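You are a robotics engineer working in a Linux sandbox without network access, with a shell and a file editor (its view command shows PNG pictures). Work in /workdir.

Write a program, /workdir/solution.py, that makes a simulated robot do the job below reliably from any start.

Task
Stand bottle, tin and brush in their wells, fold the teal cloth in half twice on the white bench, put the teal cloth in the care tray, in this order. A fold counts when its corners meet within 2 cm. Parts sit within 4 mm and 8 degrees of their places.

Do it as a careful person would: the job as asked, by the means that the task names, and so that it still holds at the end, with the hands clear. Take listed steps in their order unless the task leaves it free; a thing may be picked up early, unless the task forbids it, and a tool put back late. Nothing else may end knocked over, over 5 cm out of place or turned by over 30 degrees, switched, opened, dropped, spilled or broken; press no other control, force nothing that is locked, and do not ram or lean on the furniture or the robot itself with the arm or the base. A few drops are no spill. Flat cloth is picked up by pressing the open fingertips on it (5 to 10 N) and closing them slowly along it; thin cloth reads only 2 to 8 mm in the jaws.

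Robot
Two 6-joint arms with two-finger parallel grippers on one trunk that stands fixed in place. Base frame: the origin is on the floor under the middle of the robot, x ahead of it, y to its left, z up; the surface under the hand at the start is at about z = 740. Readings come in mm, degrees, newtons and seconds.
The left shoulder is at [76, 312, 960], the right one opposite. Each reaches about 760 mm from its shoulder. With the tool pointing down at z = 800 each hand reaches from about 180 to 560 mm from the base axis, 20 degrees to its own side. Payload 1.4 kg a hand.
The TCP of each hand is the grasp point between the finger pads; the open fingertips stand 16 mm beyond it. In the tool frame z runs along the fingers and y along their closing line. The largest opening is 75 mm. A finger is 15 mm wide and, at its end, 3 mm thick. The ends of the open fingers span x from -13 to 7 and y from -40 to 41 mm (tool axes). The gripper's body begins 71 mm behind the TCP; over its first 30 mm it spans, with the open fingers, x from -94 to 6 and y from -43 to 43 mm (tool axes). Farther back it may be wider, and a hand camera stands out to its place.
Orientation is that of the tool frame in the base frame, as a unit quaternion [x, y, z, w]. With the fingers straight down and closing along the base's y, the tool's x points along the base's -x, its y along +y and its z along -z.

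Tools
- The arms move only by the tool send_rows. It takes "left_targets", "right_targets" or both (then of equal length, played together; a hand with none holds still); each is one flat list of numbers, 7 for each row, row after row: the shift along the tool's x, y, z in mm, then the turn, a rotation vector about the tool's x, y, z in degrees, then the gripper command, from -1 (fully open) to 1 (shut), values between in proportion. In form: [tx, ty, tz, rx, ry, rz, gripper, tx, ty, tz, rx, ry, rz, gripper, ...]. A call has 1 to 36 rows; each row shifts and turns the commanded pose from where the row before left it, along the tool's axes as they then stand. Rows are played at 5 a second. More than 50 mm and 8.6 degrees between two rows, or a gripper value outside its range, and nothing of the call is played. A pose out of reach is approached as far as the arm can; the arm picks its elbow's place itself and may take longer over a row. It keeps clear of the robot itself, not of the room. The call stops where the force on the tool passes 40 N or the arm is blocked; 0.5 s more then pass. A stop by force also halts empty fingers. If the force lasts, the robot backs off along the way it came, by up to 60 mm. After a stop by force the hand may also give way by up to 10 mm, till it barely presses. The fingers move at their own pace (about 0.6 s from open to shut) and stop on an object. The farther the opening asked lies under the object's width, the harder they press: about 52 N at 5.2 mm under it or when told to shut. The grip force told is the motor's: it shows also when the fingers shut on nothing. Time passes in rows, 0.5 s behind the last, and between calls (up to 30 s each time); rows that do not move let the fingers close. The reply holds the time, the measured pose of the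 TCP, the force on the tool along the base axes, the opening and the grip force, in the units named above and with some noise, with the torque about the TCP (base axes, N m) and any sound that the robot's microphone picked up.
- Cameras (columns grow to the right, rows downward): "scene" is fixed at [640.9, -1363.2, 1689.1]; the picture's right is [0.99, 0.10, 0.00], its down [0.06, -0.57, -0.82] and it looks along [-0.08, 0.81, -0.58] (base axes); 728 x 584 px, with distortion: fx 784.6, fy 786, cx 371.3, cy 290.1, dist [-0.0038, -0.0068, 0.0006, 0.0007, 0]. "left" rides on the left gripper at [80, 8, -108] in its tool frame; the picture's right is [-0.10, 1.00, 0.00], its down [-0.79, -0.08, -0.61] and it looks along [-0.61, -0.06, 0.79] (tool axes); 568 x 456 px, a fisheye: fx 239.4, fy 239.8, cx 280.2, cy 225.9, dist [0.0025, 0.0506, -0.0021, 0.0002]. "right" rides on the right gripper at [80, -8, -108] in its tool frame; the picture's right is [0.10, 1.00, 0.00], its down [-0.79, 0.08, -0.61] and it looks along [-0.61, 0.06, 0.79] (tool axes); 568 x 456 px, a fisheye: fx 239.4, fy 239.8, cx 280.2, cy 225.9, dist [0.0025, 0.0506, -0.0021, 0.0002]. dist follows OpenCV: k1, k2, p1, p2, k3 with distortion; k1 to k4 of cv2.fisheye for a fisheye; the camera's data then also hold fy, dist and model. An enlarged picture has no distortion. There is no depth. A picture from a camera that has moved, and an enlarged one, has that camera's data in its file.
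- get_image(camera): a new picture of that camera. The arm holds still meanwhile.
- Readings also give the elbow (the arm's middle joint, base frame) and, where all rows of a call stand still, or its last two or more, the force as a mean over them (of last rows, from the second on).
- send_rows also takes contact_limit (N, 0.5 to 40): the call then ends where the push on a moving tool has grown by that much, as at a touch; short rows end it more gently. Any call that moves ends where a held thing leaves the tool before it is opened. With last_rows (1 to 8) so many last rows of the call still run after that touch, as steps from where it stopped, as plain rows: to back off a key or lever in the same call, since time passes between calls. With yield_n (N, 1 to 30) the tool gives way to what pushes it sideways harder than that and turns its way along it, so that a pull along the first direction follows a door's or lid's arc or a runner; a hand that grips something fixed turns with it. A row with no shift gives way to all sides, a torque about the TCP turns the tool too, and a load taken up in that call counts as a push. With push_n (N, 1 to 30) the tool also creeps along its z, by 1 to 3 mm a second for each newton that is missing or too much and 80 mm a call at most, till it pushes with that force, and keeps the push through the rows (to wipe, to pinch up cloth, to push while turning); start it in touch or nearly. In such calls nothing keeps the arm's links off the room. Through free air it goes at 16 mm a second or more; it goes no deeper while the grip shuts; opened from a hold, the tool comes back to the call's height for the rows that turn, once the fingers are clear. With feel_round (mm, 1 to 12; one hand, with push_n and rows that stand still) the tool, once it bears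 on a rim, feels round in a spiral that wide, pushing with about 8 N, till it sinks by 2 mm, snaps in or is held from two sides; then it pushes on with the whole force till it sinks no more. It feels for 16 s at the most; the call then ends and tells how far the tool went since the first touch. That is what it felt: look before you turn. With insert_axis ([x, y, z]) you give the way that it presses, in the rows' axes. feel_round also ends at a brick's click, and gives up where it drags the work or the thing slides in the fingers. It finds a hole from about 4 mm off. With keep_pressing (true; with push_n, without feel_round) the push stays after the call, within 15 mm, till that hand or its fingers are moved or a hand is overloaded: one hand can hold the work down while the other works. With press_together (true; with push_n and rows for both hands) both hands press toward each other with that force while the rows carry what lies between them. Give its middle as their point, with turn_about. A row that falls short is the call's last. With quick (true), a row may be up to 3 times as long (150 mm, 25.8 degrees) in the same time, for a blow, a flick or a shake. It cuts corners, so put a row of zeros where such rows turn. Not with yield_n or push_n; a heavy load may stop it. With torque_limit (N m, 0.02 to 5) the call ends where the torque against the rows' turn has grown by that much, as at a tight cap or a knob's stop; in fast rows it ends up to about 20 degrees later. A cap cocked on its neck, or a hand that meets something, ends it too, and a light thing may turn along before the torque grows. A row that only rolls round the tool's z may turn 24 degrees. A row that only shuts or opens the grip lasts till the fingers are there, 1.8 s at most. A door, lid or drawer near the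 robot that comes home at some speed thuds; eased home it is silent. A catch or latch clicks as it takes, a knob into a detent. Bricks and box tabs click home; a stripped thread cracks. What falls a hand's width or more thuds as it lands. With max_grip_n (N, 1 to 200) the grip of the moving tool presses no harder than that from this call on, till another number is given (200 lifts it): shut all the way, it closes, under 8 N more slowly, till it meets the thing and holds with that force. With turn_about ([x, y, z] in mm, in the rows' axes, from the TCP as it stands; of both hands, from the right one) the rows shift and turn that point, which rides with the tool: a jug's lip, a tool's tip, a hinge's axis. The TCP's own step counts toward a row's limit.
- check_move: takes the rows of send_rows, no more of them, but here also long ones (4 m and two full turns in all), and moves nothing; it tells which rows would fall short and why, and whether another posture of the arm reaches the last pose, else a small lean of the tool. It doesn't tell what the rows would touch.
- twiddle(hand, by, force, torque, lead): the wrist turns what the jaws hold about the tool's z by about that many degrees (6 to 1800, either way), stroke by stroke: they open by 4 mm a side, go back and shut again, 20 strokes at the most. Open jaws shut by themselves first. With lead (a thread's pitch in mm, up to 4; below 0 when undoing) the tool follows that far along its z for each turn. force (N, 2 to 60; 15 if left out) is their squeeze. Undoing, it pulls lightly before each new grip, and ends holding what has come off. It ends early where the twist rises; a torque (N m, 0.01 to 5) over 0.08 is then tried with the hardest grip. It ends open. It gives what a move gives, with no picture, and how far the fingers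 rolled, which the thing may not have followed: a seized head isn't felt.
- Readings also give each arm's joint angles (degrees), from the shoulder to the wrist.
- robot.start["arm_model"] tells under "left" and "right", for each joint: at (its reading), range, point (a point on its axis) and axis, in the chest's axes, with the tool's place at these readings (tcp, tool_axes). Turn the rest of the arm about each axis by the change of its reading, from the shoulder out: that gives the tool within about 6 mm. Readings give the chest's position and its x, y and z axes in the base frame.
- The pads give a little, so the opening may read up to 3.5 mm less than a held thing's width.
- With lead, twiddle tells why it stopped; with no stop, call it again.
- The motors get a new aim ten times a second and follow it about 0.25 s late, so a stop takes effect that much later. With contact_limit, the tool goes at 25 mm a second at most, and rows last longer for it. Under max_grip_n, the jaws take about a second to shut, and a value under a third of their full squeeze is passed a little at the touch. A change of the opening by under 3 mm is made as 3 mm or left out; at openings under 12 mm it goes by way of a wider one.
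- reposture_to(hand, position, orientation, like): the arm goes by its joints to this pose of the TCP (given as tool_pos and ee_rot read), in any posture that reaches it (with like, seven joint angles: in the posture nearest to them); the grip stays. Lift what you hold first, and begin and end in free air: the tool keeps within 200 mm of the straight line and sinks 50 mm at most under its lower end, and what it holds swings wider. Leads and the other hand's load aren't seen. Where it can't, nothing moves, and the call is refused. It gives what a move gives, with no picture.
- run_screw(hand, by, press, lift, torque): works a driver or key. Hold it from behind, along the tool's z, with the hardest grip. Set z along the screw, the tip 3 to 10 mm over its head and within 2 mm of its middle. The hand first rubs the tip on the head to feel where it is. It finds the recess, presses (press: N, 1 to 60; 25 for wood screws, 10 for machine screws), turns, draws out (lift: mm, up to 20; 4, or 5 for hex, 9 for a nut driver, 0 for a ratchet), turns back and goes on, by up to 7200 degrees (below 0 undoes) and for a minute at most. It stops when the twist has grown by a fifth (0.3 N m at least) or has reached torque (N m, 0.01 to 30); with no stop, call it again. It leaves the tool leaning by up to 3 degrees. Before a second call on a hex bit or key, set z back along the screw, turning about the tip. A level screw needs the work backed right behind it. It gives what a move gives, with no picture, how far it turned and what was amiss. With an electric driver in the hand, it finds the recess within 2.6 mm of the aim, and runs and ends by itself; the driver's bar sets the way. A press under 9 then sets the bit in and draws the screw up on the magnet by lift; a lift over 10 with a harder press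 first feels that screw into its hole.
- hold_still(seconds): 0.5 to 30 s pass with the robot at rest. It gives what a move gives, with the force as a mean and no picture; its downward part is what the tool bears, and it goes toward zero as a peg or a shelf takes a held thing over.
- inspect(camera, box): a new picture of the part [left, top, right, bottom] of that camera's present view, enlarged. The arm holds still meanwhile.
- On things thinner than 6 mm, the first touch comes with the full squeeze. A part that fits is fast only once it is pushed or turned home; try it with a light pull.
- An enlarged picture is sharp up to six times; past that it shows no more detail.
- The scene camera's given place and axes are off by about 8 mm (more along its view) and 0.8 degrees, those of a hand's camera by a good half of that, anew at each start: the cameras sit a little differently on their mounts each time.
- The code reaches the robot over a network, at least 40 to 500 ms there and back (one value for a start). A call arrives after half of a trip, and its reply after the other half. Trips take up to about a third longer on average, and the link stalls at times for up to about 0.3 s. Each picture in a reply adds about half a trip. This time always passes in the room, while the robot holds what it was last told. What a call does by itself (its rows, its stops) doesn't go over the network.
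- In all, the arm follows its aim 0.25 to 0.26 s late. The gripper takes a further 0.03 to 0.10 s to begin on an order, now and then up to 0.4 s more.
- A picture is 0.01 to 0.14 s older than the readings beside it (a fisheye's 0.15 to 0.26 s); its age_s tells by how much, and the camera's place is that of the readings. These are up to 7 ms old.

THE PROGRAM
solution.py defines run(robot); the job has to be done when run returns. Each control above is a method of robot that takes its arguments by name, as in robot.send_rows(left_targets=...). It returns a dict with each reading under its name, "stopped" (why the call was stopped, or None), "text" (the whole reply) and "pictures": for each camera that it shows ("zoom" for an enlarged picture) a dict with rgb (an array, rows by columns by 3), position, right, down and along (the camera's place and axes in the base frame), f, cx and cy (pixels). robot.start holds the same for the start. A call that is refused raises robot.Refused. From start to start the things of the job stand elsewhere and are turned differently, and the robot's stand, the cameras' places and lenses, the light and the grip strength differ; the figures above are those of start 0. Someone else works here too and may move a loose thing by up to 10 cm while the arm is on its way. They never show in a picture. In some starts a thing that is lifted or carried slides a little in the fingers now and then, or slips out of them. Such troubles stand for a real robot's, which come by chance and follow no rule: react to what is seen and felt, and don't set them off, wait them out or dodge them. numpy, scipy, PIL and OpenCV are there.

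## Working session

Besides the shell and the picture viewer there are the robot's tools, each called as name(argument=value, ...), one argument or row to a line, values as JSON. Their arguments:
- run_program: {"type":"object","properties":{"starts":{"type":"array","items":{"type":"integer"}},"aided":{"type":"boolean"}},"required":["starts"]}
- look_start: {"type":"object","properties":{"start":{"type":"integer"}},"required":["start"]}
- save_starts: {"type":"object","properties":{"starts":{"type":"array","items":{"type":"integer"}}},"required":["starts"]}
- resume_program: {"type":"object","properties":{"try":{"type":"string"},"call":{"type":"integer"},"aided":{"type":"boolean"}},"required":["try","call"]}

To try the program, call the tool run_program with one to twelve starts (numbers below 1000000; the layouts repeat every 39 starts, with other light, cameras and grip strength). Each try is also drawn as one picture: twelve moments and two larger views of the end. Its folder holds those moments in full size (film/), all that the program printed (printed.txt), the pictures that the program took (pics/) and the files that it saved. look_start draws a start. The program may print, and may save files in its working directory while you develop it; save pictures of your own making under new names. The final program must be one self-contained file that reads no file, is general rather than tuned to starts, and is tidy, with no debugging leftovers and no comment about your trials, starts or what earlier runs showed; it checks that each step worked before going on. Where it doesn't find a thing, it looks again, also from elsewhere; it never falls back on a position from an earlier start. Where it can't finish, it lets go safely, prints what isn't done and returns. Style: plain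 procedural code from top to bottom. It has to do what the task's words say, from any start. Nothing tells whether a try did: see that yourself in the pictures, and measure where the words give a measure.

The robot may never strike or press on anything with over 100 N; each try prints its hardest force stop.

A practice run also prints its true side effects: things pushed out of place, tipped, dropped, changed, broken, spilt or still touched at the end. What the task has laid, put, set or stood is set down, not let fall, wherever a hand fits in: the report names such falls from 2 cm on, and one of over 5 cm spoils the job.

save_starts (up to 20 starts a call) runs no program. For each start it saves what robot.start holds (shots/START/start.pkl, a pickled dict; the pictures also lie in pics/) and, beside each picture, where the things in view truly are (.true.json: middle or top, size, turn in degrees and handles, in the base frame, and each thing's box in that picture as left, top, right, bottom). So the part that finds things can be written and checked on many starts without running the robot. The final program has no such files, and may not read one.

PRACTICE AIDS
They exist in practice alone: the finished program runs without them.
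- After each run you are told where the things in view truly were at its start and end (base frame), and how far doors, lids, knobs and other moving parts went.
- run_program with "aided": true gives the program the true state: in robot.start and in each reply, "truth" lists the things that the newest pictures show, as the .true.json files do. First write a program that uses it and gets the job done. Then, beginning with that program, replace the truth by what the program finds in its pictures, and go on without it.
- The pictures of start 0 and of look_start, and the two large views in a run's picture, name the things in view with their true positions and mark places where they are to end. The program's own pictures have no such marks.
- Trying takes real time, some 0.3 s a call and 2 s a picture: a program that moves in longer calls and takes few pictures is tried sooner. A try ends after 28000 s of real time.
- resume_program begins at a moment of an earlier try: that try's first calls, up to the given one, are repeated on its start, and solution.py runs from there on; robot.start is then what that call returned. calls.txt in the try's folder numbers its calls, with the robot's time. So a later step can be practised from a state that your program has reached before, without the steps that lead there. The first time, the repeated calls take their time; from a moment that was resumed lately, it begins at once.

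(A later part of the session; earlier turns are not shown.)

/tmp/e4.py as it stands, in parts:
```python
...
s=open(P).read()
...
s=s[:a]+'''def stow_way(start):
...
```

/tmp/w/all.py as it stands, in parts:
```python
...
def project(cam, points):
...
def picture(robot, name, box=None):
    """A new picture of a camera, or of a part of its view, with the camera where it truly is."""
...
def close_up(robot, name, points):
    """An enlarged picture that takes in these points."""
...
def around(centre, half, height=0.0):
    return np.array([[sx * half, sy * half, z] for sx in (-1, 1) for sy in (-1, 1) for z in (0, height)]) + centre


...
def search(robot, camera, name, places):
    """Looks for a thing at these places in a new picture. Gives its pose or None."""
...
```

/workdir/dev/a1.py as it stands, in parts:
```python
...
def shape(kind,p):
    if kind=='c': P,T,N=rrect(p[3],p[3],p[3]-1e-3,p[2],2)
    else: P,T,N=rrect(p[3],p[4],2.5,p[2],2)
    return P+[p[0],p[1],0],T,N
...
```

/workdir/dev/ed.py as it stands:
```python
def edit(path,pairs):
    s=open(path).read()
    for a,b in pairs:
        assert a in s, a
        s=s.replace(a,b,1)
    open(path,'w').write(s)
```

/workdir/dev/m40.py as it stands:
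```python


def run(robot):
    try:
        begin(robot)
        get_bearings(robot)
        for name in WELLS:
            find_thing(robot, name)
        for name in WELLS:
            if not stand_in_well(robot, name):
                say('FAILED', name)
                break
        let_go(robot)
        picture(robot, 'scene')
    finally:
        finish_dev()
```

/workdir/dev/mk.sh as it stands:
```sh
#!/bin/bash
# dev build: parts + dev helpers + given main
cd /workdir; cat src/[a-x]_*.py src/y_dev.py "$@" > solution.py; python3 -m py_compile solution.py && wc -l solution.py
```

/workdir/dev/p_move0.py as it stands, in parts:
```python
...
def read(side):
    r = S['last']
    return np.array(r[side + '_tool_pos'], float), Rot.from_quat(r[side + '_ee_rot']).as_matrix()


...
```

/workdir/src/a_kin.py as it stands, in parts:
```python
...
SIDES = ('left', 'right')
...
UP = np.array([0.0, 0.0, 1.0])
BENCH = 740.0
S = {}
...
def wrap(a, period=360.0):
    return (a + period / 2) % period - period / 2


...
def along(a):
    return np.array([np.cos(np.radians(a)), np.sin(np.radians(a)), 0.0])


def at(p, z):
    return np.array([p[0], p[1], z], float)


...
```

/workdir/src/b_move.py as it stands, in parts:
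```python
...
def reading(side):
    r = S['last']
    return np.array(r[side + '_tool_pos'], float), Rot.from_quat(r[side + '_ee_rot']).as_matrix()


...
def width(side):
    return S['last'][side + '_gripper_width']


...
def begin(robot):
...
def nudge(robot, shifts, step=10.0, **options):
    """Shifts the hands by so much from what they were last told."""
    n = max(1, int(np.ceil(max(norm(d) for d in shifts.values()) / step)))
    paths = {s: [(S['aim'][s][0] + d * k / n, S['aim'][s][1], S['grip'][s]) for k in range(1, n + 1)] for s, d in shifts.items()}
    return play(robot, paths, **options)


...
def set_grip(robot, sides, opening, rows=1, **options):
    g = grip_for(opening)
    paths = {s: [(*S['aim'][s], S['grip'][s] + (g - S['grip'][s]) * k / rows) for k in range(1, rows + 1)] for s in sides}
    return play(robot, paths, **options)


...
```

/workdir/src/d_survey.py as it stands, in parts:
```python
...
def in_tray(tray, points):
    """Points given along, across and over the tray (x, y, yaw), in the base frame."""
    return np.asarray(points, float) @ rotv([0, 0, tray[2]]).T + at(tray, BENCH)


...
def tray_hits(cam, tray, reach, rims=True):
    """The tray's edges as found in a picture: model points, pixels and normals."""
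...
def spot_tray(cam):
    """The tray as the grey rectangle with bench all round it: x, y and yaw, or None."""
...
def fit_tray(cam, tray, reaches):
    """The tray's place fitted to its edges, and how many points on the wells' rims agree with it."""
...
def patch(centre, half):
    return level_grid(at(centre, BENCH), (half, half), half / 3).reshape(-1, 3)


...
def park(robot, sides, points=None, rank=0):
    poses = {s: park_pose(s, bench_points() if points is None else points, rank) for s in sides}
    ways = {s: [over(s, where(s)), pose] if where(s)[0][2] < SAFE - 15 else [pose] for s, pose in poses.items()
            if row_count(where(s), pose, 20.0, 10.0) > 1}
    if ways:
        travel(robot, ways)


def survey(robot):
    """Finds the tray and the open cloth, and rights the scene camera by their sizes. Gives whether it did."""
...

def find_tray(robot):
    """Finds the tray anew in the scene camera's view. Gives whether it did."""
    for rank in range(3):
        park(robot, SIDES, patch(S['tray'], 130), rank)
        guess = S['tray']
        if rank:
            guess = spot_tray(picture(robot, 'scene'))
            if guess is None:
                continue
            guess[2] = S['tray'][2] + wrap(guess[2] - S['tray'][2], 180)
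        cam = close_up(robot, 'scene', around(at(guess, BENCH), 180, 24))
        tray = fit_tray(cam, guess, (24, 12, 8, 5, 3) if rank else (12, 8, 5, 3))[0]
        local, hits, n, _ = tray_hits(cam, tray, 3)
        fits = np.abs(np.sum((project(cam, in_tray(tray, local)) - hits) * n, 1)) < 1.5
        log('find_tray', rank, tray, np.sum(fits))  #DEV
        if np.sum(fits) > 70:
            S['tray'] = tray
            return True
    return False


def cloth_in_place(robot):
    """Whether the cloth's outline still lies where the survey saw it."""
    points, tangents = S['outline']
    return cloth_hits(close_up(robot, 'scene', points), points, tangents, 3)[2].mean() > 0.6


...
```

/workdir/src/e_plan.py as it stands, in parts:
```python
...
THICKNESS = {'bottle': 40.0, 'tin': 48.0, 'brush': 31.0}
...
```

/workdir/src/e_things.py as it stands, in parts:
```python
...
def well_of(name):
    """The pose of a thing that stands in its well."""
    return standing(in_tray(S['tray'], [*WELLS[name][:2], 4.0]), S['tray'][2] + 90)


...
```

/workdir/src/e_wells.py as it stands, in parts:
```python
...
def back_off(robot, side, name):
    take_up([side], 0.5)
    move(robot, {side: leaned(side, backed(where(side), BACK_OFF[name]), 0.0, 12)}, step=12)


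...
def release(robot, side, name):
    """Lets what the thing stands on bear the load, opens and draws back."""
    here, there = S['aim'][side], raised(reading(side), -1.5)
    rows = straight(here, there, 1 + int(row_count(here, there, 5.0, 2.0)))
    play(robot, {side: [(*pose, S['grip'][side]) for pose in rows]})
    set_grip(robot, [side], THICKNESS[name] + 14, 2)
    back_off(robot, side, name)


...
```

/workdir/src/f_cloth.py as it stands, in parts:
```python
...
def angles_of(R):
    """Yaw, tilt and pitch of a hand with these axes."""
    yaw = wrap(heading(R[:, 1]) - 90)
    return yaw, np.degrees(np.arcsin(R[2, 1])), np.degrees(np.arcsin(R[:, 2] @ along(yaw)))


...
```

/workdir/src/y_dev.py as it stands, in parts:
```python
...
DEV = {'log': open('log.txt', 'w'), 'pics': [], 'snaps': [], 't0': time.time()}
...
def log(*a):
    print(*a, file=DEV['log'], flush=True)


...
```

```bash
cd /workdir && ls runs/083_start2003/pics | grep png | tr '\n' ' ' | cut -c1-3000; echo; awk '$2>80 && $2<135' runs/083_start2003/calls.txt | tr '\n' ';' | sed 's/ s / /g'
```

```text
000_left.png 000_right.png 000_scene.png 001_scene.png 003_scene.png 004_zoom.png 005_zoom.png 009_left.png 012_left.png 016_left.png 019_left.png 023_left.png 028_right.png 031_right.png 035_right.png 038_right.png 042_right.png 044_zoom.png 045_scene.png 046_zoom.png 047_scene.png 048_zoom.png 049_scene.png 050_zoom.png 051_scene.png 052_zoom.png 057_left.png 058_zoom.png 061_left.png 062_zoom.png 066_zoom.png 071_zoom.png 072_zoom.png 081_left.png 082_zoom.png 095_right.png 096_zoom.png 100_right.png 101_zoom.png 104_zoom.png 111_zoom.png 120_right.png 121_zoom.png 122_zoom.png 131_right.png 132_zoom.png 135_scene.png 136_zoom.png 141_right.png 142_zoom.png 145_right.png 146_zoom.png 149_zoom.png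 156_zoom.png 165_right.png 166_zoom.png 167_zoom.png 177_right.png 178_zoom.png 181_zoom.png 185_right.png 186_zoom.png 189_right.png 190_zoom.png 194_zoom.png 200_zoom.png 208_right.png 209_zoom.png 210_zoom.png 211_zoom.png 219_right.png 220_zoom.png 229_zoom.png 233_right.png 234_zoom.png 238_right.png 239_zoom.png 242_zoom.png 248_zoom.png 256_right.png 257_zoom.png 258_zoom.png 259_zoom.png 260_zoom.png 268_right.png 269_zoom.png 270_zoom.png 279_zoom.png 283_right.png 284_zoom.png 287_right.png 288_zoom.png 291_zoom.png 297_zoom.png 304_right.png 305_zoom.png 306_zoom.png 307_zoom.png 315_right.png 316_zoom.png 325_zoom.png 329_right.png 330_zoom.png 333_right.png 334_zoom.png 337_zoom.png 342_zoom.png 350_right.png 351_zoom.png 352_zoom.png 353_zoom.png 361_right.png 362_zoom.png 363_zoom.png 371_zoom.png 373_scene.png 374_zoom.png 379_right.png 380_zoom.png 383_right.png 384_zoom.png 387_zoom.png 392_zoom.png 393_zoom.png 401_right.png 402_zoom.png 403_zoom.png 411_right.png 412_zoom.png 414_scene.png 415_zoom.png 419_left.png 420_zoom.png 423_left.png 424_zoom.png 427_zoom.png 433_zoom.png 441_left.png 442_zoom.png 453_right.png 454_zoom.png 457_right.png 458_zoom.png 462_zoom.png 467_zoom.png 474_right.png 475_zoom.png 476_zoom.png 481_zoom.png 482_zoom.png 487_right.png 488_zoom.png 490_scene.png 491_zoom.png 505_scene.png 506_zoom.png 510_zoom.png 511_left.png 512_right.png 524_zoom.png 527_left.png 528_right.png 545_scene.png 546_zoom.png 550_zoom.png 551_left.png 564_zoom.png 566_left.png 586_scene.png 587_zoom.png 589_zoom.png 597_scene.png 598_zoom.png 603_zoom.png 604_right.png 619_scene.png 620_zoom.png 

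79 84.2 send_rows;80 85.0 send_rows;81 88.3 send_rows;82 89.1 send_rows;83 89.2 get_image;84 89.4 inspect;85 90.4 send_rows;86 91.5 send_rows;87 91.5 get_image;88 91.6 inspect;89 93.2 send_rows;90 94.2 send_rows;91 94.3 inspect;92 95.1 send_rows;93 95.9 send_rows;94 97.5 send_rows;95 98.9 send_rows;96 99.9 send_rows;97 99.9 inspect;98 101.3 send_rows;99 102.6 send_rows;100 104.0 send_rows;101 105.5 send_rows;102 106.6 send_rows;103 107.4 send_rows;104 107.5 get_image;105 107.5 inspect;106 107.7 inspect;107 108.8 send_rows;108 109.6 send_rows;109 110.4 send_rows;110 112.5 send_rows;111 113.5 send_rows;112 114.7 send_rows;113 116.6 send_rows;114 116.7 get_image;115 116.8 inspect;116 119.6 send_rows;117 119.7 get_image;118 119.8 inspect;119 121.6 send_rows;120 126.0 send_rows;121 126.8 send_rows;122 126.8 get_image;123 126.9 inspect;124 128.3 send_rows;125 129.1 send_rows;126 129.1 get_image;127 129.2 inspect;128 130.4 send_rows;129 131.3 send_rows;130 131.3 inspect;131 132.2 send_rows;132 132.9 send_rows;133 134.4 send_rows;
```

```bash
cd /workdir && cat > dev/mont.py <<'EOF'
import sys,cv2,numpy as np
d=sys.argv[1]; names=sys.argv[2].split(','); w=int(sys.argv[3]) if len(sys.argv)>3 else 400; cols=1600//w
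ims=[]
for n in names:
    i=cv2.imread(f'{d}/pics/{n}.png'); k=min(w/i.shape[1],w*.8/i.shape[0]); im=np.zeros((int(w*.8),w,3),np.uint8)
    j=cv2.resize(i,(int(i.shape[1]*k),int(i.shape[0]*k)),interpolation=cv2.INTER_AREA); im[:j.shape[0],:j.shape[1]]=j[:im.shape[0],:im.shape[1]]
    cv2.putText(im,n,(4,18),0,.6,(0,0,255),2); ims.append(im)
while len(ims)%cols: ims.append(ims[0]*0)
cv2.imwrite('/workdir/dev/m.png',np.vstack([np.hstack(ims[i:i+cols]) for i in range(0,len(ims),cols)]))
EOF
python3 dev/mont.py runs/083_start2003 005_zoom,120_right,121_zoom,122_zoom,131_right,132_zoom,135_scene,136_zoom,165_right,167_zoom,181_zoom,211_zoom
```

```text
(no output)
```

View /workdir/dev/m.png

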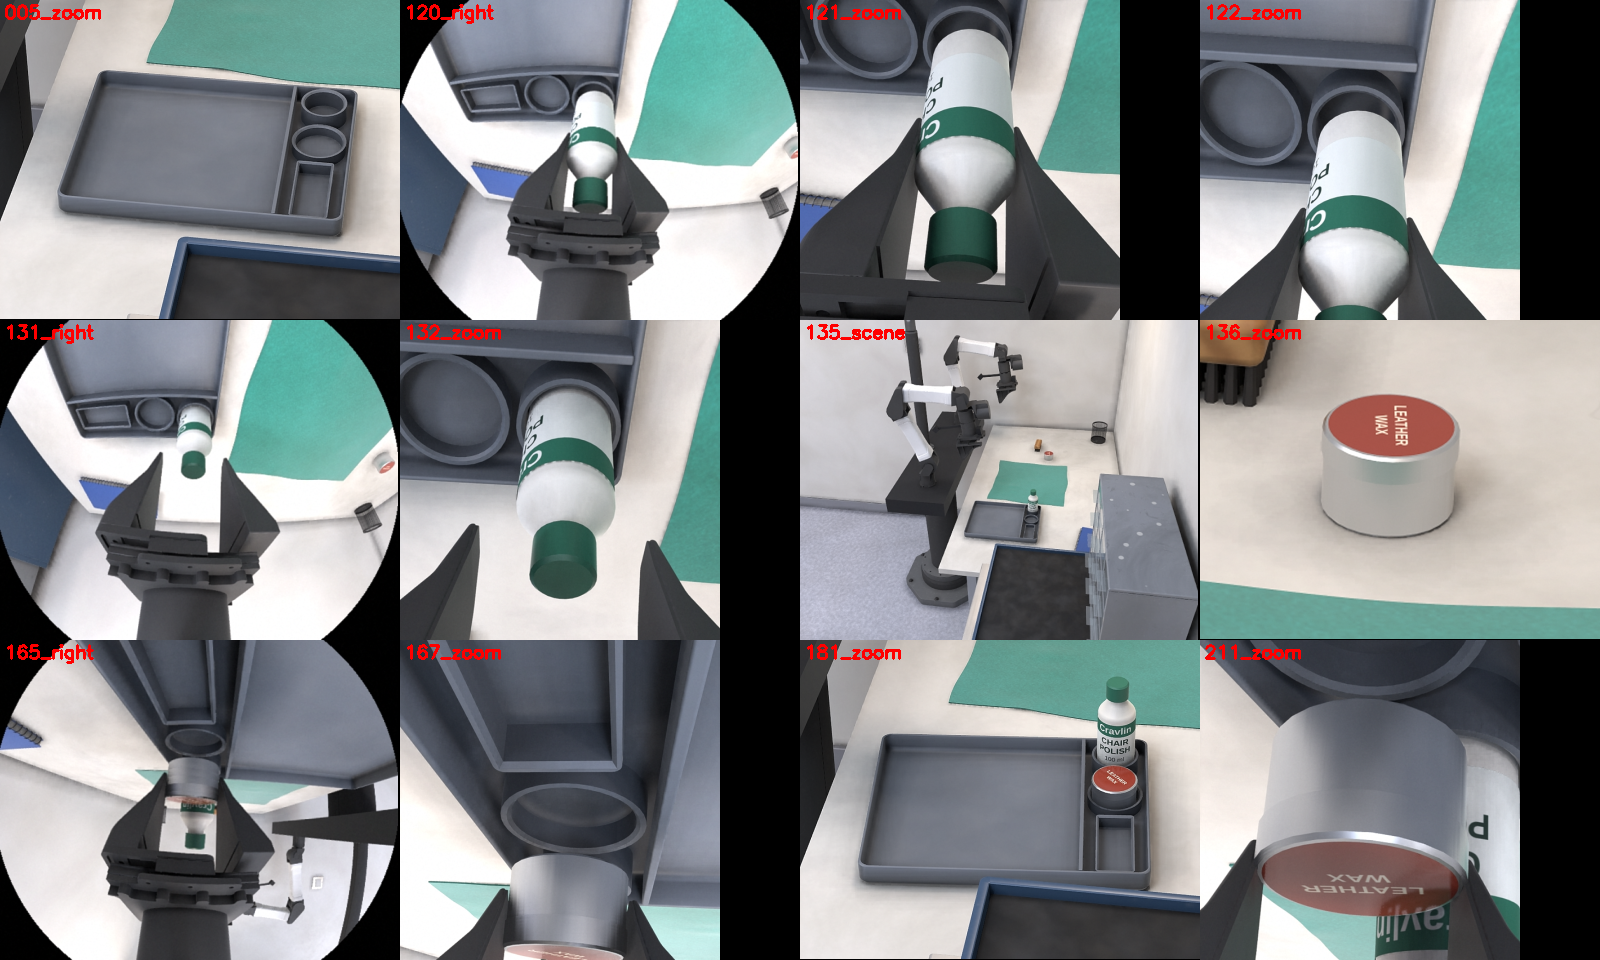

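```bash
cd /workdir && python3 dev/mont.py runs/083_start2003 145_right,156_zoom,166_zoom,177_right,178_zoom,189_right,208_right,219_right,229_zoom,256_right,258_zoom,268_right,279_zoom,350_right,352_zoom,361_right,371_zoom,383_right,401_right,403_zoom 320; cp solution.py dev/final_v1.py; dev/mk.sh dev/m40.py
```

```text
2421 solution.py
```

View /workdir/dev/m.png

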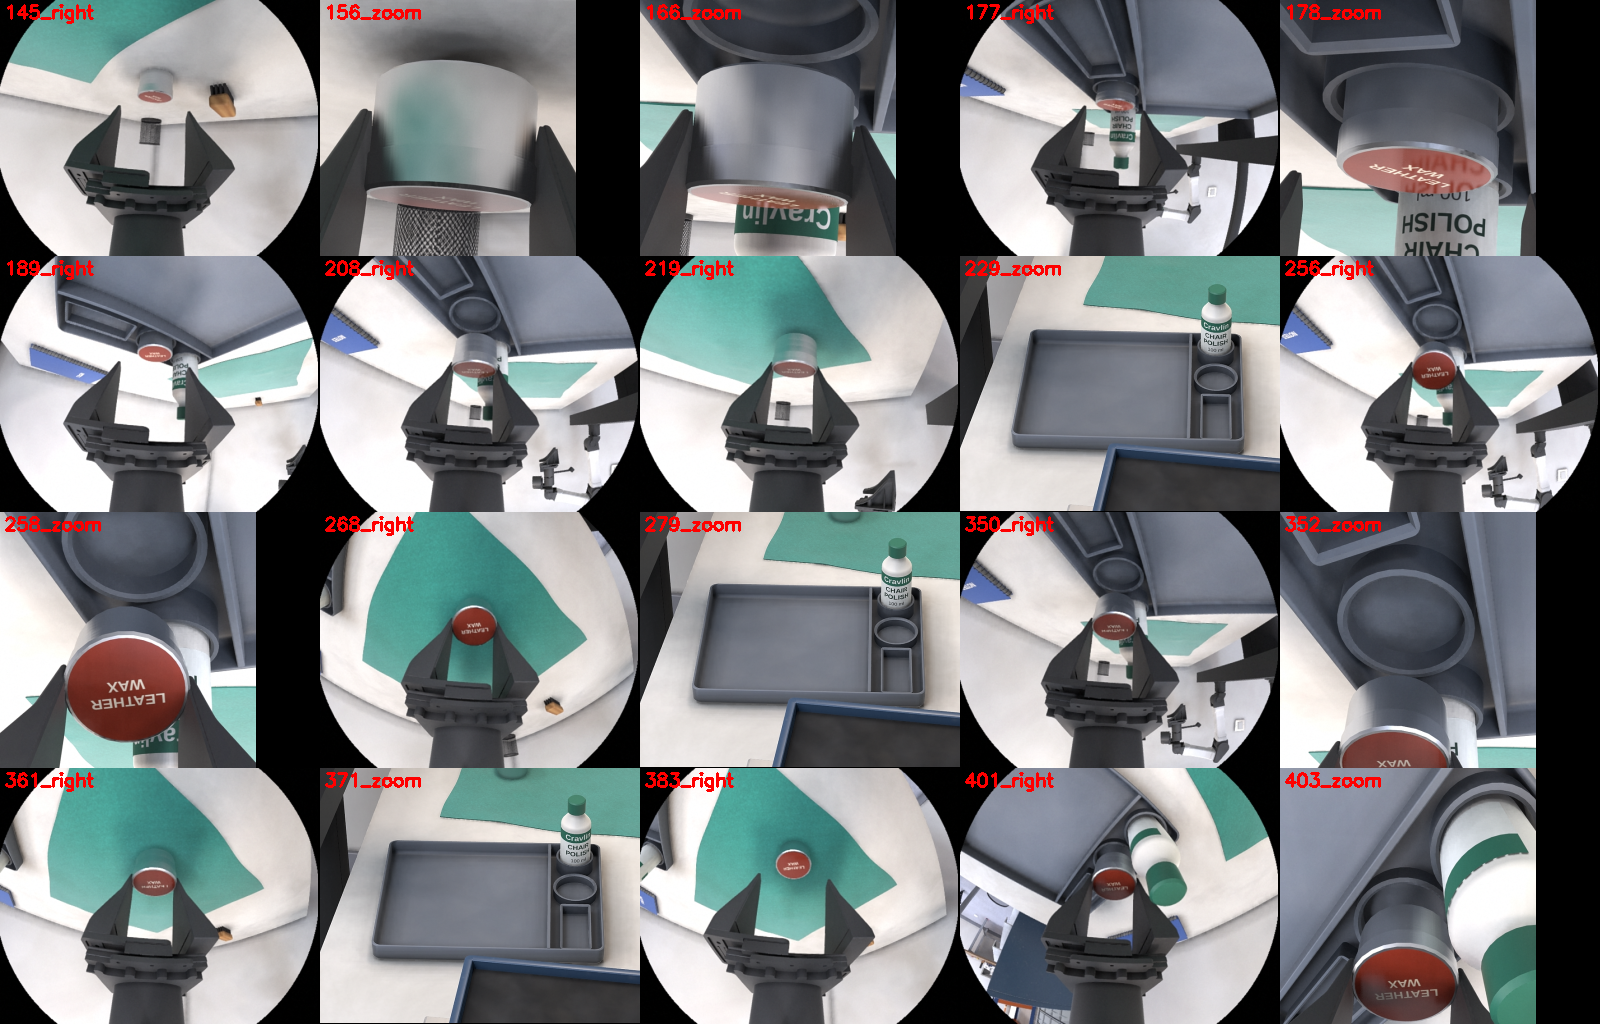

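run_program(
  starts=[2003,2010],
  aided=true,
)

```text
start 2003: the program ran to its end; ended at 248 s after 240 calls; force stops 0; side effects: none; picture: runs/084_start2003/film.png
truly, at the start (base frame, mm): polish bottle middle [334.0, 268.0, 797.0], turned 72.0 degrees; wax tin middle [545.0, 179.0, 756.0], turned -86.0 degrees; upholstery brush middle [483.0, 282.0, 758.0], turned -94.0 degrees; teal cloth middle [472.0, -52.0, 741.0], its own corners [[301.0, 130.0, 741.0], [293.0, -213.0, 741.0], [635.0, -227.0, 741.0], [642.0, 116.0, 741.0]], 100% lying open; white bench top [545.0, -65.0, 740.0], turned -90.0 degrees; care tray top [361.0, -375.0, 744.0], turned -90.0 degrees; care tray middle [395.0, -375.0, 752.0], turned -90.0 degrees
truly, at the end (base frame, mm): polish bottle middle [505.0, -294.0, 801.0], turned -5.0 degrees; wax tin middle [504.0, -353.0, 760.0], turned -77.0 degrees; upholstery brush middle [506.0, -431.0, 762.0], turned -90.0 degrees; teal cloth middle [472.0, -52.0, 741.0], its own corners [[301.0, 130.0, 741.0], [293.0, -213.0, 741.0], [635.0, -227.0, 741.0], [642.0, 116.0, 741.0]], 100% lying open; white bench top [545.0, -65.0, 740.0], turned -90.0 degrees; care tray top [361.0, -375.0, 744.0], turned -90.0 degrees; care tray middle [395.0, -375.0, 752.0], turned -90.0 degrees

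start 2010: the program ran to its end; ended at 273 s after 235 calls; force stops 0; side effects: none; picture: runs/084_start2010/film.png
truly, at the start (base frame, mm): polish bottle middle [577.0, 257.0, 797.0], turned 112.0 degrees; wax tin middle [477.0, 225.0, 756.0], turned 60.0 degrees; upholstery brush middle [390.0, 304.0, 758.0], turned 172.0 degrees; teal cloth middle [516.0, -1.0, 741.0], its own corners [[321.0, 155.0, 741.0], [362.0, -186.0, 741.0], [702.0, -151.0, 741.0], [661.0, 190.0, 741.0]], 100% lying open; white bench top [645.0, -15.0, 740.0], turned -90.0 degrees; care tray top [461.0, -325.0, 744.0], turned -90.0 degrees; care tray middle [495.0, -325.0, 752.0], turned -90.0 degrees
truly, at the end (base frame, mm): polish bottle middle [606.0, -244.0, 801.0], turned 45.0 degrees; wax tin middle [604.0, -301.0, 760.0], turned 59.0 degrees; upholstery brush middle [605.0, -386.0, 762.0], turned -91.0 degrees; teal cloth middle [516.0, -1.0, 741.0], its own corners [[321.0, 155.0, 741.0], [362.0, -185.0, 741.0], [702.0, -151.0, 741.0], [661.0, 190.0, 741.0]], 100% lying open; white bench top [645.0, -15.0, 740.0], turned -90.0 degrees; care tray top [461.0, -325.0, 744.0], turned -90.0 degrees; care tray middle [495.0, -325.0, 752.0], turned -90.0 degrees
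```

```bash
cd /workdir && awk '/DONE|PLAN tin/{f=1} /PLAN brush/{f=0} f' runs/084_start2003/log.txt | cut -c1-210 | head -70; python3 - <<'EOF'
import json,numpy as np
np.set_printoptions(suppress=True,precision=2)
for n in ['145_right','165_right','177_right','208_right','256_right','350_right','401_right']:
    j=json.load(open(f'/workdir/runs/083_start2003/pics/{n}.json')); print(n,{k:j[k] for k in j if k in('position','along','t')})
EOF
awk '$1>=138 && $1<=166' runs/083_start2003/calls.txt | tr '\n' ';' | sed 's/ s / /g'
```

```text
PLAN tin right 16.266524798510538 [588.1 149.7 739.7] [ 538.2 -376.1  744. ]
  #118 t121.4 r n1 p[ 252.1 -300.1  999.8] d[ 1.5 -0.  -0.1] dR[ 0.1 -0.2  0.1] F[ 1.6 -0.6  0.3] w74.5 g0.1  
  #119 t125.8 r n19 p[558.8 125.9 916.6] d[-0.2  0.9  1.7] dR[ 0.3 -0.2 -0.1] F[-3.5 -3.5 -0.2] w74.5 g0.1  
  #120 t126.6 r n1 p[558.8 125.9 916.8] d[-0.2  0.6  1.4] dR[ 0.2 -0.1 -0.1] F[-2.7 -2.8 -0.4] w74.5 g0.0  
  #121 picture right 
  #122 picture right zoom
  FIT free tin [0.97] foot [589.3 154.  744.4] tilt [-0.2 -0.3]  true [545.0, 179.0, 756.0] tilt 0 err [ 44.2 -25.1   4.4]
  #123 t128.0 r n3 p[560.2 128.8 814.2] d[ 0.  -0.3  3. ] dR[ 0.2 -0.2 -0. ] F[1.9 1.2 3.6] w74.5 g0.1  
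  #124 t128.8 r n1 p[560.4 128.7 815. ] d[ 0.2 -0.3  2.9] dR[ 0.3 -0.1  0. ] F[0.2 0.9 1.4] w74.5 g0.1  
  #125 picture right 
  #126 picture right zoom
  FIT free tin [0.93] foot [587.6 153.2 744.9] tilt [-0.2 -0.2]  true [545.0, 179.0, 756.0] tilt 0 err [ 42.6 -25.9   4.9]
  #127 t130.2 r n3 p[576.3 141.8 789.4] d[ 1.5 -1.1  2.4] dR[ 0.3 -0.1 -0.1] F[-11.2 -11.6   1.9] w74.5 g0.0  
  #128 t131.2 r n2 p[580.8 149.5 776.5] d[ 0.1 -0.1 -1.7] dR[ 0.2  0.1 -0.1] F[ -8.8 -10.1   1.8] w74.5 g0.0  
  #129 picture right zoom
  FIT free tin [0.93] foot [588.4 154.7 744.5] tilt [-0.1 -0.1]  true [545.0, 179.0, 756.0] tilt 0 err [ 43.4 -24.3   4.5]
  #130 t132.2 r n1 p[582.1 150.6 780.4] d[-0.9  0.1 -0.4] dR[ 0.1  0.  -0.1] F[ -8.1 -11.    1.5] w74.5 g0.0  
  #131 t132.9 r n1 p[583.7 151.7 780.4] d[-0.4  1.3  0.4] dR[ 0.2 -0.2 -0. ] F[-4.1 -3.5  0.4] w74.5 g0.2  
  #132 t134.4 r n1 p[585.  152.  781.6] d[0.8 1.6 1.6] dR[ 0.3 -0.3  0. ] F[0.8 1.3 0.5] w46.2 g52.2  
  #133 t135.6 r n3 p[581.1 148.5 783. ] d[ -3.7  -3.5 -14.1] dR[-1.1  1.2  0. ] F[ 1.8  2.4 -0.6] w46.2 g51.7  
  #134 t136.5 r n2 p[581.3 148.6 796.5] d[ -3.5  -3.4 -14.8] dR[-1.   1.1  0.1] F[ 3.4  3.1 -2.1] w46.2 g51.7  
  #135 picture right zoom
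  FIT held tin [0.93, 0.93] foot [586.3 153.9 760.6] tilt [-0.6 -0.9] change [ 0.8  1.3 -0.1] [ 0.3  0.  -0. ] true [542.0, 179.0, 770.0] tilt 1 err [ 44.2 -25.4   6.6]
  #136 t143.2 r n10 p[577.2  83.7 910.5] d[ -1.3  -1.6 -11.5] dR[-0.9  0.9 -0.1] F[8.1 7.2 0.4] w46.2 g52.3  
  #137 t145.5 r n8 p[562.9 -48.3 912.1] d[-2.9 -0.2 -9.9] dR[-1.2  1.4 -0.2] F[3.9 2.7 0.3] w46.2 g51.7  
  #138 t147.7 r n8 p[ 552.3 -182.3  916.2] d[-0.8 -0.8 -5.6] dR[-0.7  0.8 -0.4] F[5.  0.7 0.2] w46.2 g51.9  
  #139 t149.8 r n8 p[ 537.9 -314.6  919.2] d[-2.5  0.2 -2.6] dR[-0.6  0.4 -0.2] F[-0.7  1.2 -2.6] w46.2 g51.9  
  #140 t152.2 r n9 p[ 532.6 -382.   827.9] d[-1.5 -0.6 -1. ] dR[-0.6  0.6 -0.1] F[-2.3  1.7  0.4] w46.2 g52.0  
  #141 t153.2 r n2 p[ 534.4 -381.6  814.7] d[-1.3 -0.8 -0.3] dR[-0.9  0.6 -0. ] F[-3.7  1.4  1.7] w46.2 g51.7  
  #142 picture right 
  #143 picture right zoom
  FIT held tin [0.99, 0.99] foot [ 539.  -375.5  778.6] tilt [0.  0.1] change [ 1.   0.7 -0. ] [ 0.2 -0.1 -0.1] true [507.0, -350.0, 794.0] tilt 0 err [ 32.  -25.5   0.6]
  #144 picture right zoom
  FIT well tin [0.78] foot [ 536.4 -376.9  743.7] tilt [ 0.1 -0.1] change [-0.8  1.8 -0.3] [ 0.1 -0.1 -0. ] 
  #145 t154.8 r n2 p[ 532.3 -382.8  806.2] d[-0.8 -0.4  0.1] dR[-0.8  0.8 -0.1] F[ 0.   0.2 -0.1] w46.2 g51.8  
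  #146 t155.7 r n2 p[ 531.7 -382.5  796.8] d[-0.9  0.2 -0.8] dR[-0.7  1.  -0.2] F[-0.9 -0.5  0. ] w46.2 g52.3  
  #147 t156.5 r n1 p[ 531.6 -383.4  795.3] d[-0.9 -0.2  0.2] dR[-0.7  0.7 -0.1] F[ 1.1 -0.2  0. ] w46.2 g51.7  
  #148 t158.2 r n6 p[ 530.8 -384.   780.8] d[-1.7 -0.8  4.1] dR[-0.8  0.9 -0.1] F[-2.8  1.1  3.2] w46.2 g52.1 {'contact_limit': 25} 
short 0.9825209184723462 [-0.9 -0.9  1. ]
  #149 t159.0 r n1 p[ 530.9 -384.2  781.3] d[ 0.1 -0.2  2. ] dR[ 0.1 -0.1  0. ] F[-0.2  0.6  0.3] w46.2 g52.2  
  #150 t160.2 r n2 p[ 531.6 -384.3  781.3] d[ 0.8 -0.3  2. ] dR[-0.2 -0.1  0. ] F[-0.3  0.  -0.1] w62.2 g0.0  
  #151 t161.5 r n4 p[ 510.  -408.6  809.1] d[-0.2 -0.8 -4.2] dR[-0.3  0.2 -0. ] F[ 1.9 -0.3 -1. ] w62.2 g0.1  
  #152 picture right 
  #153 picture right zoom
  FIT free tin [0.98] foot [ 535.9 -378.7  745. ] tilt [ 0.1 -0.1]  true [504.0, -353.0, 760.0] tilt 0 err [ 32.  -25.7   1. ]
seated? [1.2 0.2 0. ] 1.3466717935008319 [ 0.1 -0.1 -0.2]
  #154 t164.9 r n13 p[ 251.3 -300.6  999.2] d[ 1.4 -0.6 -0.8] dR[ 0.3  0.  -0.1] F[-3.   0.9 -3.5] w62.2 g0.0  
  #155 picture scene 
spot brush scene False [529. 249. 740.] 0.9898159708827309
  #156 picture scene zoom
  FIT free brush [1.0] foot [528.6 250.2 740.3] tilt [-0.3  0. ]  true [483.0, 282.0, 758.0] tilt 0 err [ 45.5 -31.8   0.3]
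145_right {'position': [415.9, 69.9, 832.7], 'along': [0.7302, 0.6762, -0.0974]}
165_right {'position': [475.4, -494.9, 825.8], 'along': [0.1777, 0.9724, -0.1515]}
177_right {'position': [467.1, -527.8, 821.1], 'along': [0.1828, 0.973, -0.1408]}
208_right {'position': [444.9, -468.7, 861.4], 'along': [0.4084, 0.8662, -0.2879]}
256_right {'position': [459.4, -474.2, 871.9], 'along': [0.2982, 0.8762, -0.3785]}
350_right {'position': [461.2, -474.4, 860.8], 'along': [0.3155, 0.9011, -0.2976]}
401_right {'position': [440.5, -294.1, 905.7], 'along': [0.4904, -0.5532, -0.6734]}
138 144.8 send_rows;139 147.0 send_rows;140 149.2 send_rows;141 151.7 send_rows;142 152.7 send_rows;143 152.8 get_image;144 152.8 inspect;145 153.0 inspect;146 154.2 send_rows;147 155.2 send_rows;148 156.0 send_rows;149 157.5 send_rows;150 158.9 send_rows;151 160.1 send_rows;152 165.8 send_rows;153 167.2 send_rows;154 167.2 get_image;155 167.4 inspect;156 171.2 send_rows;157 171.3 inspect;158 173.6 send_rows;159 176.0 send_rows;160 176.8 send_rows;161 176.8 get_image;162 176.9 inspect;163 178.2 send_rows;164 178.9 send_rows;165 179.0 get_image;166 179.1 inspect;
```

```bash
cd /workdir && python3 - <<'EOF'
import glob,re
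import numpy as np
rows=[]
for d in sorted(glob.glob('runs/0[5-8]*_start*')):
    try: L=open(d+'/log.txt').read().split('\n')
    except: continue
    name=None
    for i,l in enumerate(L):
        if l.startswith('PLAN'): name=l.split()[1]
        if l.startswith('short') and name=='tin':
            c=[x for x in L[i+1:i+6] if x.startswith('  #') and ' n' in x and 'picture' not in x][:3]
            if len(c)<3: continue
            t=[float(re.search(r' t([\d.]+)',x).group(1)) for x in c]; w=[float(re.search(r' w([\d.]+)',x).group(1)) for x in c]; g=[float(re.search(r' g([-\d.]+)',x).group(1)) for x in c]
            rows.append((d[5:],round(float(l.split()[1]),1),round(t[1]-t[0],1),w[1],g[1],w[2]))
print(len(rows)); 
for r in rows:
    if r[2]>2 or r[3]<61 or r[1]>3: print(r)
print(np.percentile([r[1] for r in rows],[0,10,50,90,100]))
EOF
cat > dev/m41.py <<'EOF'


def run(robot):
    begin(robot)
    r = robot.start
    print(r['t'], r['right_tool_pos'], angles_of(reading('right')[1]), r['right_gripper_width'], r['right_grasp_force'], r['right_contact_force'], r['stopped'])
    for camera in ('scene', 'right'):
        picture(robot, camera)
        print([(t['name'], t.get('centre'), t.get('yaw'), t.get('tilt')) for t in DEV['truth'] if 'tin' in t['name'] or 'tray' in t['name']])
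    picture(robot, 'scene', [330, 290, 450, 400])
EOF
dev/mk.sh dev/m41.py
```

```text
64
('062_start30', 1.0, 2.2, 61.6, 0.1, 61.6)
('063_start20', 4.0, 1.2, 61.2, 0.1, 61.5)
('081_start1089', 9.7, 1.1, 45.9, 55.4, 45.9)
('081_start1116', 14.7, 1.2, 46.7, 49.7, 46.7)
('081_start1116', 4.1, 1.4, 61.6, 0.0, 61.6)
[-0.8   0.2   0.8   1.27 14.7 ]
2415 solution.py
```

resume_program(
  try="083_start2003",
  call=152,
  aided=true,
)

```text
start 2003: the program ran to its end; ended at 166 s after 3 calls; force stops 0; side effects: ck tray is still touched; picture: runs/085_start2003/film.png
truly, at the start (base frame, mm): polish bottle middle [334.0, 268.0, 797.0], turned 72.0 degrees; wax tin middle [545.0, 179.0, 756.0], turned -86.0 degrees; upholstery brush middle [483.0, 282.0, 758.0], turned -94.0 degrees; teal cloth middle [472.0, -52.0, 741.0], its own corners [[301.0, 130.0, 741.0], [293.0, -213.0, 741.0], [635.0, -227.0, 741.0], [642.0, 116.0, 741.0]], 100% lying open; white bench top [545.0, -65.0, 740.0], turned -90.0 degrees; care tray top [361.0, -375.0, 744.0], turned -90.0 degrees; care tray middle [395.0, -375.0, 752.0], turned -90.0 degrees
truly, at the end (base frame, mm): polish bottle middle [506.0, -293.0, 801.0], turned -5.0 degrees; wax tin middle [503.0, -352.0, 760.0], turned -49.0 degrees; upholstery brush middle [483.0, 282.0, 758.0], turned -94.0 degrees; teal cloth middle [472.0, -52.0, 741.0], its own corners [[301.0, 130.0, 741.0], [293.0, -213.0, 741.0], [635.0, -227.0, 741.0], [642.0, 116.0, 741.0]], 100% lying open; white bench top [545.0, -65.0, 740.0], turned -90.0 degrees; care tray top [360.0, -375.0, 744.0], turned -90.0 degrees; care tray middle [394.0, -375.0, 752.0], turned -90.0 degrees; notebook middle [765.0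, -485.0, 746.0], turned -10.0 degrees
165.8 [499.9, -366.8, 774.3] (np.float64(75.7343264231578), np.float64(1.4539211645183807), np.float64(45.164550630110455)) 55.7 0.1 [0.5, 0.0, 1.3] None
[('wax tin', [503.0, -352.0, 760.0], -49.0, 0), ('care tray', None, -90.0, None), ('care tray', [394.0, -375.0, 752.0], -90.0, 0)]
[('wax tin', [503.0, -352.0, 760.0], -49.0, 0), ('care tray', None, -90.0, None), ('care tray', [394.0, -375.0, 752.0], -90.0, 0)]
```

```bash
cd /workdir && cat dev/lib.py | head -40; cat > dev/a70.py <<'EOF'
exec(open('/workdir/dev/lib.py').read())
import json
d='/workdir/runs/083_start2003/pics/'
def ld(n):
    j=json.load(open(d+n+'.json')); j['rgb']=cv2.imread(d+n+'.png')[:,:,::-1].copy(); return j
class R:
    q=['003_scene','004_zoom','005_zoom']
    def get_image(s,camera): return {'pictures':{camera:ld(s.q.pop(0))}}
    def inspect(s,camera,box): return {'pictures':{'zoom':ld(s.q.pop(0))}}
log=lambda *a:print(*a); log_picture=lambda *a:None
r=R(); print(survey(r),S['tray'])
for n in ['181_zoom','229_zoom','279_zoom','325_zoom','371_zoom']:
    r.q=[n]; cam=picture(r,'scene',[0,0,1,1])
    for reaches in ((12,8,5,3),(24,12,8,5,3),(60,40,24,12,8,5,3)):
        tray=fit_tray(cam,S['tray'],reaches)[0]
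        local,hits,nn,rim=tray_hits(cam,tray,3); fits=np.abs(np.sum((project(cam,in_tray(tray,local))-hits)*nn,1))<1.5
        print(n,reaches,tray,np.sum(fits&~rim),np.sum(fits&rim))
        if reaches[0]==12: keep=tray if fits.sum()>70 else S['tray']
    S['tray']=keep
EOF
python3 dev/a70.py; grep -h find_tray runs/0[78]*/log.txt | awk '{print $2,$(NF-1),$NF}' | sort -k2 -n | tr '\n' ';'
```

```text
import glob,os,json
_cwd=os.getcwd(); os.makedirs('/tmp/w',exist_ok=True); _src=''.join(open(f).read() for f in sorted(glob.glob('/workdir/src/[a-y]_*.py'))); os.chdir('/tmp/w'); open('/tmp/w/all.py','w').write(_src); exec(compile(_src,'/tmp/w/all.py','exec')); os.chdir(_cwd)
np.set_printoptions(suppress=True,precision=1,linewidth=200)
def load_run(d):
    D=pickle.load(open(d+'/dev.pkl','rb')); files=sorted(f for f in glob.glob(d+'/pics/*.png') if not os.path.basename(f).startswith('000'))
    out=[]
    for (n,name,cam,tr),f in zip(D['pics'],files):
        cam=dict(cam); cam['rgb']=cv2.imread(f)[:,:,::-1].copy(); cam['n']=n; cam['name']=name; cam['truth']=tr; cam['file']=f
        if 'model' not in cam and name!='scene' and 'white' not in cam: cam['white']=white_of([c for c in out if c['name']==name and 'model' in c][-1])
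        out.append(cam)
    return out,D['S']
def show(ims,cols=3,w=500,name='/workdir/dev/last.png'):
    DEV['snaps']=ims; sheet(cols,w,name)
def dots(im,uv,col=(255,0,0),r=1.0):
    for u,v in np.asarray(uv).reshape(-1,2):
        if abs(u)<1e4 and abs(v)<1e4: cv2.circle(im,(int(u*16),int(v*16)),int(r*16),col,-1,16,4)
    return im
tray score (np.float32(0.88356936), array([ 432., -392.,    0.]))
survey 183 [   0.     0.     2.4   -0.2    0.6   -0.   427.8 -397.5   -1.1] [-0.9 -1.1 -0.7 -1.3]
True [ 427.8 -397.5   -1.1]
181_zoom (12, 8, 5, 3) [ 423.3 -401.4    4.4] 23 58
181_zoom (24, 12, 8, 5, 3) [ 423.3 -401.4    4.4] 23 58
181_zoom (60, 40, 24, 12, 8, 5, 3) [ 425.5 -429.8    4.4] 80 159
229_zoom (12, 8, 5, 3) [ 423.5 -403.5    4.5] 27 53
229_zoom (24, 12, 8, 5, 3) [ 423.5 -403.5    4.5] 27 53
229_zoom (60, 40, 24, 12, 8, 5, 3) [ 425.5 -429.6    4.5] 82 176
279_zoom (12, 8, 5, 3) [ 423.5 -401.2    4.8] 22 55
279_zoom (24, 12, 8, 5, 3) [ 423.6 -401.2    4.8] 23 53
279_zoom (60, 40, 24, 12, 8, 5, 3) [ 425.8 -428.6    4.7] 79 176
325_zoom (12, 8, 5, 3) [ 426.7 -399.5    4.7] 25 53
325_zoom (24, 12, 8, 5, 3) [ 426.7 -399.4    4.7] 25 53
325_zoom (60, 40, 24, 12, 8, 5, 3) [ 428.9 -426.3    4.7] 78 179
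371_zoom (12, 8, 5, 3) [ 426.8 -399.5    4.8] 18 51
371_zoom (24, 12, 8, 5, 3) [ 426.8 -399.5    4.8] 18 51
371_zoom (60, 40, 24, 12, 8, 5, 3) [ 429.  -425.9    4.8] 76 175
0 58 139;0 59 142;0 64 123;0 65 154;0 67 171;0 67 182;0 71 179;0 73 149;0 74 116;0 75 200;0 77 139;0 78 150;0 80 143;0 84 117;0 86 113;0 86 137;0 88 128;0 89 151;0 89 153;0 89 176;0 90 155;0 91 123;0 91 124;0 93 102;0 93 109;0 93 136;0 94 117;
```

```bash
cd /workdir && python3 - <<'EOF'
import sys,re
sys.path.insert(0,'dev'); from ed import edit
s=open('src/d_survey.py').read()
a=s.index('def find_tray(robot):'); b=s.index('def cloth_in_place')
s=s[:a]+'''def tray_support(cam, tray):
    """How many points of the tray's edges a picture shows where they should be."""
    local, hits, n, _ = tray_hits(cam, tray, 3)
    return np.sum(np.abs(np.sum((project(cam, in_tray(tray, local)) - hits) * n, 1)) < 1.5)


def find_tray(robot):
    """Finds the tray anew in the scene camera's view. Gives whether it did."""
    support, tray = 0, None
    for rank in range(3):
        park(robot, SIDES, patch(S['tray'], 130), rank)
        guess = S['tray']
        if rank:
            guess = spot_tray(picture(robot, 'scene'))
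            if guess is None:
                continue
            guess[2] = S['tray'][2] + wrap(guess[2] - S['tray'][2], 180)
        cam = close_up(robot, 'scene', around(at(guess, BENCH), 180, 24))
        fits = [fit_tray(cam, guess, (60, 40, 24, 12, 8, 5, 3)[first:])[0] for first in (3, 2, 0)]
        support, tray = max([(support, tray)] + [(tray_support(cam, fit), fit) for fit in fits], key=lambda f: f[0])
        log('find_tray', rank, tray, support)  #DEV
        if support > 140:
            break
    if support > 70:
        S['tray'] = tray
        S['things'].update({name: well_of(name) for name in S['seated']})
    return support > 70


'''+s[b:]
open('src/d_survey.py','w').write(s)
edit('src/e_wells.py',[
("""    set_grip(robot, [side], THICKNESS[name] + 14, 2)
    back_off(robot, side, name)
""","""    opening = THICKNESS[name] + 14
    set_grip(robot, [side], opening, 2)

    # Fingers that have opened against the tray's walls would drag it along.
    if width(side) < opening - 2:
        set_grip(robot, [side], width(side) - 3.5)
        nudge(robot, {side: 12 * UP}, step=4.0)
        set_grip(robot, [side], opening)
    back_off(robot, side, name)
"""),
])
EOF
cat > dev/m41.py <<'EOF'


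def run(robot):
    begin(robot)
    S['grip']['right'] = 1.0
    release(robot, 'right', 'tin')
    for camera in ('scene', 'right'):
        picture(robot, camera)
    print(open('log.txt').read())
EOF
dev/mk.sh dev/m41.py; awk '/PLAN brush right/{f=1} f' runs/084_start2010/log.txt | cut -c1-200 | tail -42
```

```text
2429 solution.py
  #207 t244.3 r n1 p[426.9 -85.6 797.5] d[-1.9 -1.2 -9. ] dR[-0.2  0.6  0.1] F[-1.2 -0.2 -1.2] w30.0 g55.0  
  #208 picture right zoom
  FIT held brush [0.98, 0.98] foot [426.6 -85.  762.7] tilt [0.7 1. ] change [-0.8 -0.8  0.7] [ 0.3  0.3 -0.1] true [421.0, -84.0, 780.0] tilt 1 err [ 5.8 -0.7  0.7]
  #209 t247.6 r n4 p[ 417.9 -141.5  811.6] d[-0.8 -0.  -3.2] dR[ 0.   0.6 -0.2] F[ 3.9  2.5 -2.1] w30.0 g55.0  
  #210 t249.5 r n6 p[ 416.5 -241.8  819. ] d[-1.1  2.4 -4.8] dR[-0.   0.8 -0.2] F[ 7.7  3.2 -1.5] w30.0 g55.3  
  #211 t251.4 r n6 p[ 460.6 -316.4  821.2] d[-2.1  2.3 -2.6] dR[ 0.2  0.3 -0.2] F[ 2.5  2.  -0.4] w30.0 g55.2  
  #212 t253.2 r n6 p[ 551.5 -361.4  819.9] d[-2.6  3.9 -3.8] dR[ 0.2  0.2 -0. ] F[-9.5 -0.1 -0.6] w30.0 g54.9  
  #213 t254.9 r n5 p[ 608.3 -380.2  819.4] d[-1.1  2.6 -4.2] dR[-0.   0.1 -0. ] F[-5.7  0.7 -0.4] w30.0 g54.8  
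  #214 t255.8 r n1 p[ 609.6 -385.   816. ] d[-0.9  0.3 -2.8] dR[-0.1  0.2 -0.2] F[-3.9 -0.3 -1.1] w30.0 g54.2  
  #215 picture right 
  #216 picture right zoom
  FIT held brush [0.79, 0.79] foot [ 611.1 -384.5  785.1] tilt [-5.9 -2.2] change [-1.5 -0.5  3.9] [ 0.2  3.2 -0.1] true [603.0, -381.0, 800.0] tilt 6 err [ 6.3 -4.2  3. ]
  #217 picture right zoom
  FIT well brush [0.96] foot [ 611.  -387.6  746.6] tilt [0.  0.1] change [-3.9  1.1  2.6] [ 0.   0.1 -0. ] 
  #218 t257.8 r n2 p[ 609.8 -387.2  806.5] d[-0.3 -0.5 -1.7] dR[ 0.3  0.3 -0. ] F[-1.5  0.2  0.2] w30.0 g55.3  
  #219 t258.9 r n2 p[ 607.4 -386.   796.2] d[-2.1 -0.1 -4. ] dR[ 0.4  0.7 -0.1] F[-3.9 -0.4  0.6] w30.0 g55.3  
  #220 t259.7 r n1 p[ 608.2 -386.7  795.2] d[-3.1 -0.4 -3.8] dR[ 0.5  0.8 -0.3] F[-5.1  0.7  0. ] w30.0 g55.5  
  #221 t261.6 r n6 p[ 610.1 -385.9  781.6] d[-1.1  0.5  1.5] dR[ 0.2  0.2 -0.2] F[4.1 1.3 3.3] w30.0 g54.6 {'contact_limit': 25} 
short 2.1840192658220303 [0.7 0.5 2.2]
  #222 picture right zoom
  FIT held brush [1.0, 1.0] foot [ 612.1 -389.8  749.2] tilt [-6.1  5.5] change [ 2.6  0.  -1.6] [-0.2 -4.5  0.1] true [604.0, -386.0, 765.0] tilt 7 err [ 6.2 -2.1  2. ]
  #223 picture right zoom
  FIT well brush [0.5] foot [ 610.4 -384.7  746.1] tilt [ 0.  -0.1] change [-0.9  1.7  2.1] [ 0.  -0.1  0.3] 
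centre [ 1.1 -1.9  0. ] False
  #224 t262.9 r n1 p[ 610.3 -385.3  782.1] d[ 0.2 -0.6  1.6] dR[ 0.2 -0.1 -0.1] F[ 4.7 -0.8  1.7] w30.0 g54.8  
  #225 t263.9 r n1 p[ 609.  -385.1  781.3] d[ 0.2 -1.6  0.9] dR[ 0.  -0.3 -0.1] F[-10.8  -0.8   1.7] w30.0 g55.3  
  #226 t264.8 r n1 p[ 609.5 -384.8  782.8] d[ 0.9 -2.3  1.8] dR[-0.2 -0.7 -0.2] F[14.4 -0.6 -0.3] w30.0 g55.1  
  #227 picture right zoom
  FIT held brush [1.0, 1.0] foot [ 611.7 -389.   750.2] tilt [-6.4  6. ] change [ 0.  -0.  -0.3] [-0.  -0.2 -0. ] true [604.0, -385.0, 766.0] tilt 7 err [ 5.7 -2.1  1.9]
  #228 picture right zoom
  FIT well brush [0.6] foot [ 610.7 -386.6  742.9] tilt [ 0.  -0.1] change [-2.9  1.4 -1.1] [ 0.  -0.1  0.4] 
centre [ 0.8 -0.7  0. ] False
  #229 t266.2 r n1 p[ 609.2 -386.   782.1] d[-0.3 -1.2  0.8] dR[-0.  -0.2  0. ] F[-2.5  0.1  2.1] w30.0 g55.0  
  #230 t267.4 r n2 p[ 607.1 -385.4  779.1] d[-2.4 -0.6 -2.3] dR[0.1 0.3 0.1] F[ 1.4 -0.5  0.9] w45.2 g0.1  
  #231 t268.9 r n4 p[ 602.4 -377.3  816.7] d[-0.   0.3 -6.5] dR[0.  0.2 0.1] F[ 3.6 -1.1  0.2] w45.2 g0.0  
  #232 picture right 
  #233 picture right zoom
  FIT free brush [1.0] foot [ 610.3 -388.7  747.2] tilt [0.  1.3]  true [605.0, -386.0, 762.0] tilt 0 err [ 5.3 -2.3  3.2]
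seated? [-0.7 -1.   0. ] 0.5581975276272715 [ 0.   1.3 -0.4]
  #234 t273.1 r n15 p[ 249.7 -300.1  999.3] d[-0.1  0.1 -0.8] dR[-0.7  0.4  0.2] F[2.2 0.  2.8] w45.2 g0.0  
  #235 picture scene 
real time 459.53246808052063
```

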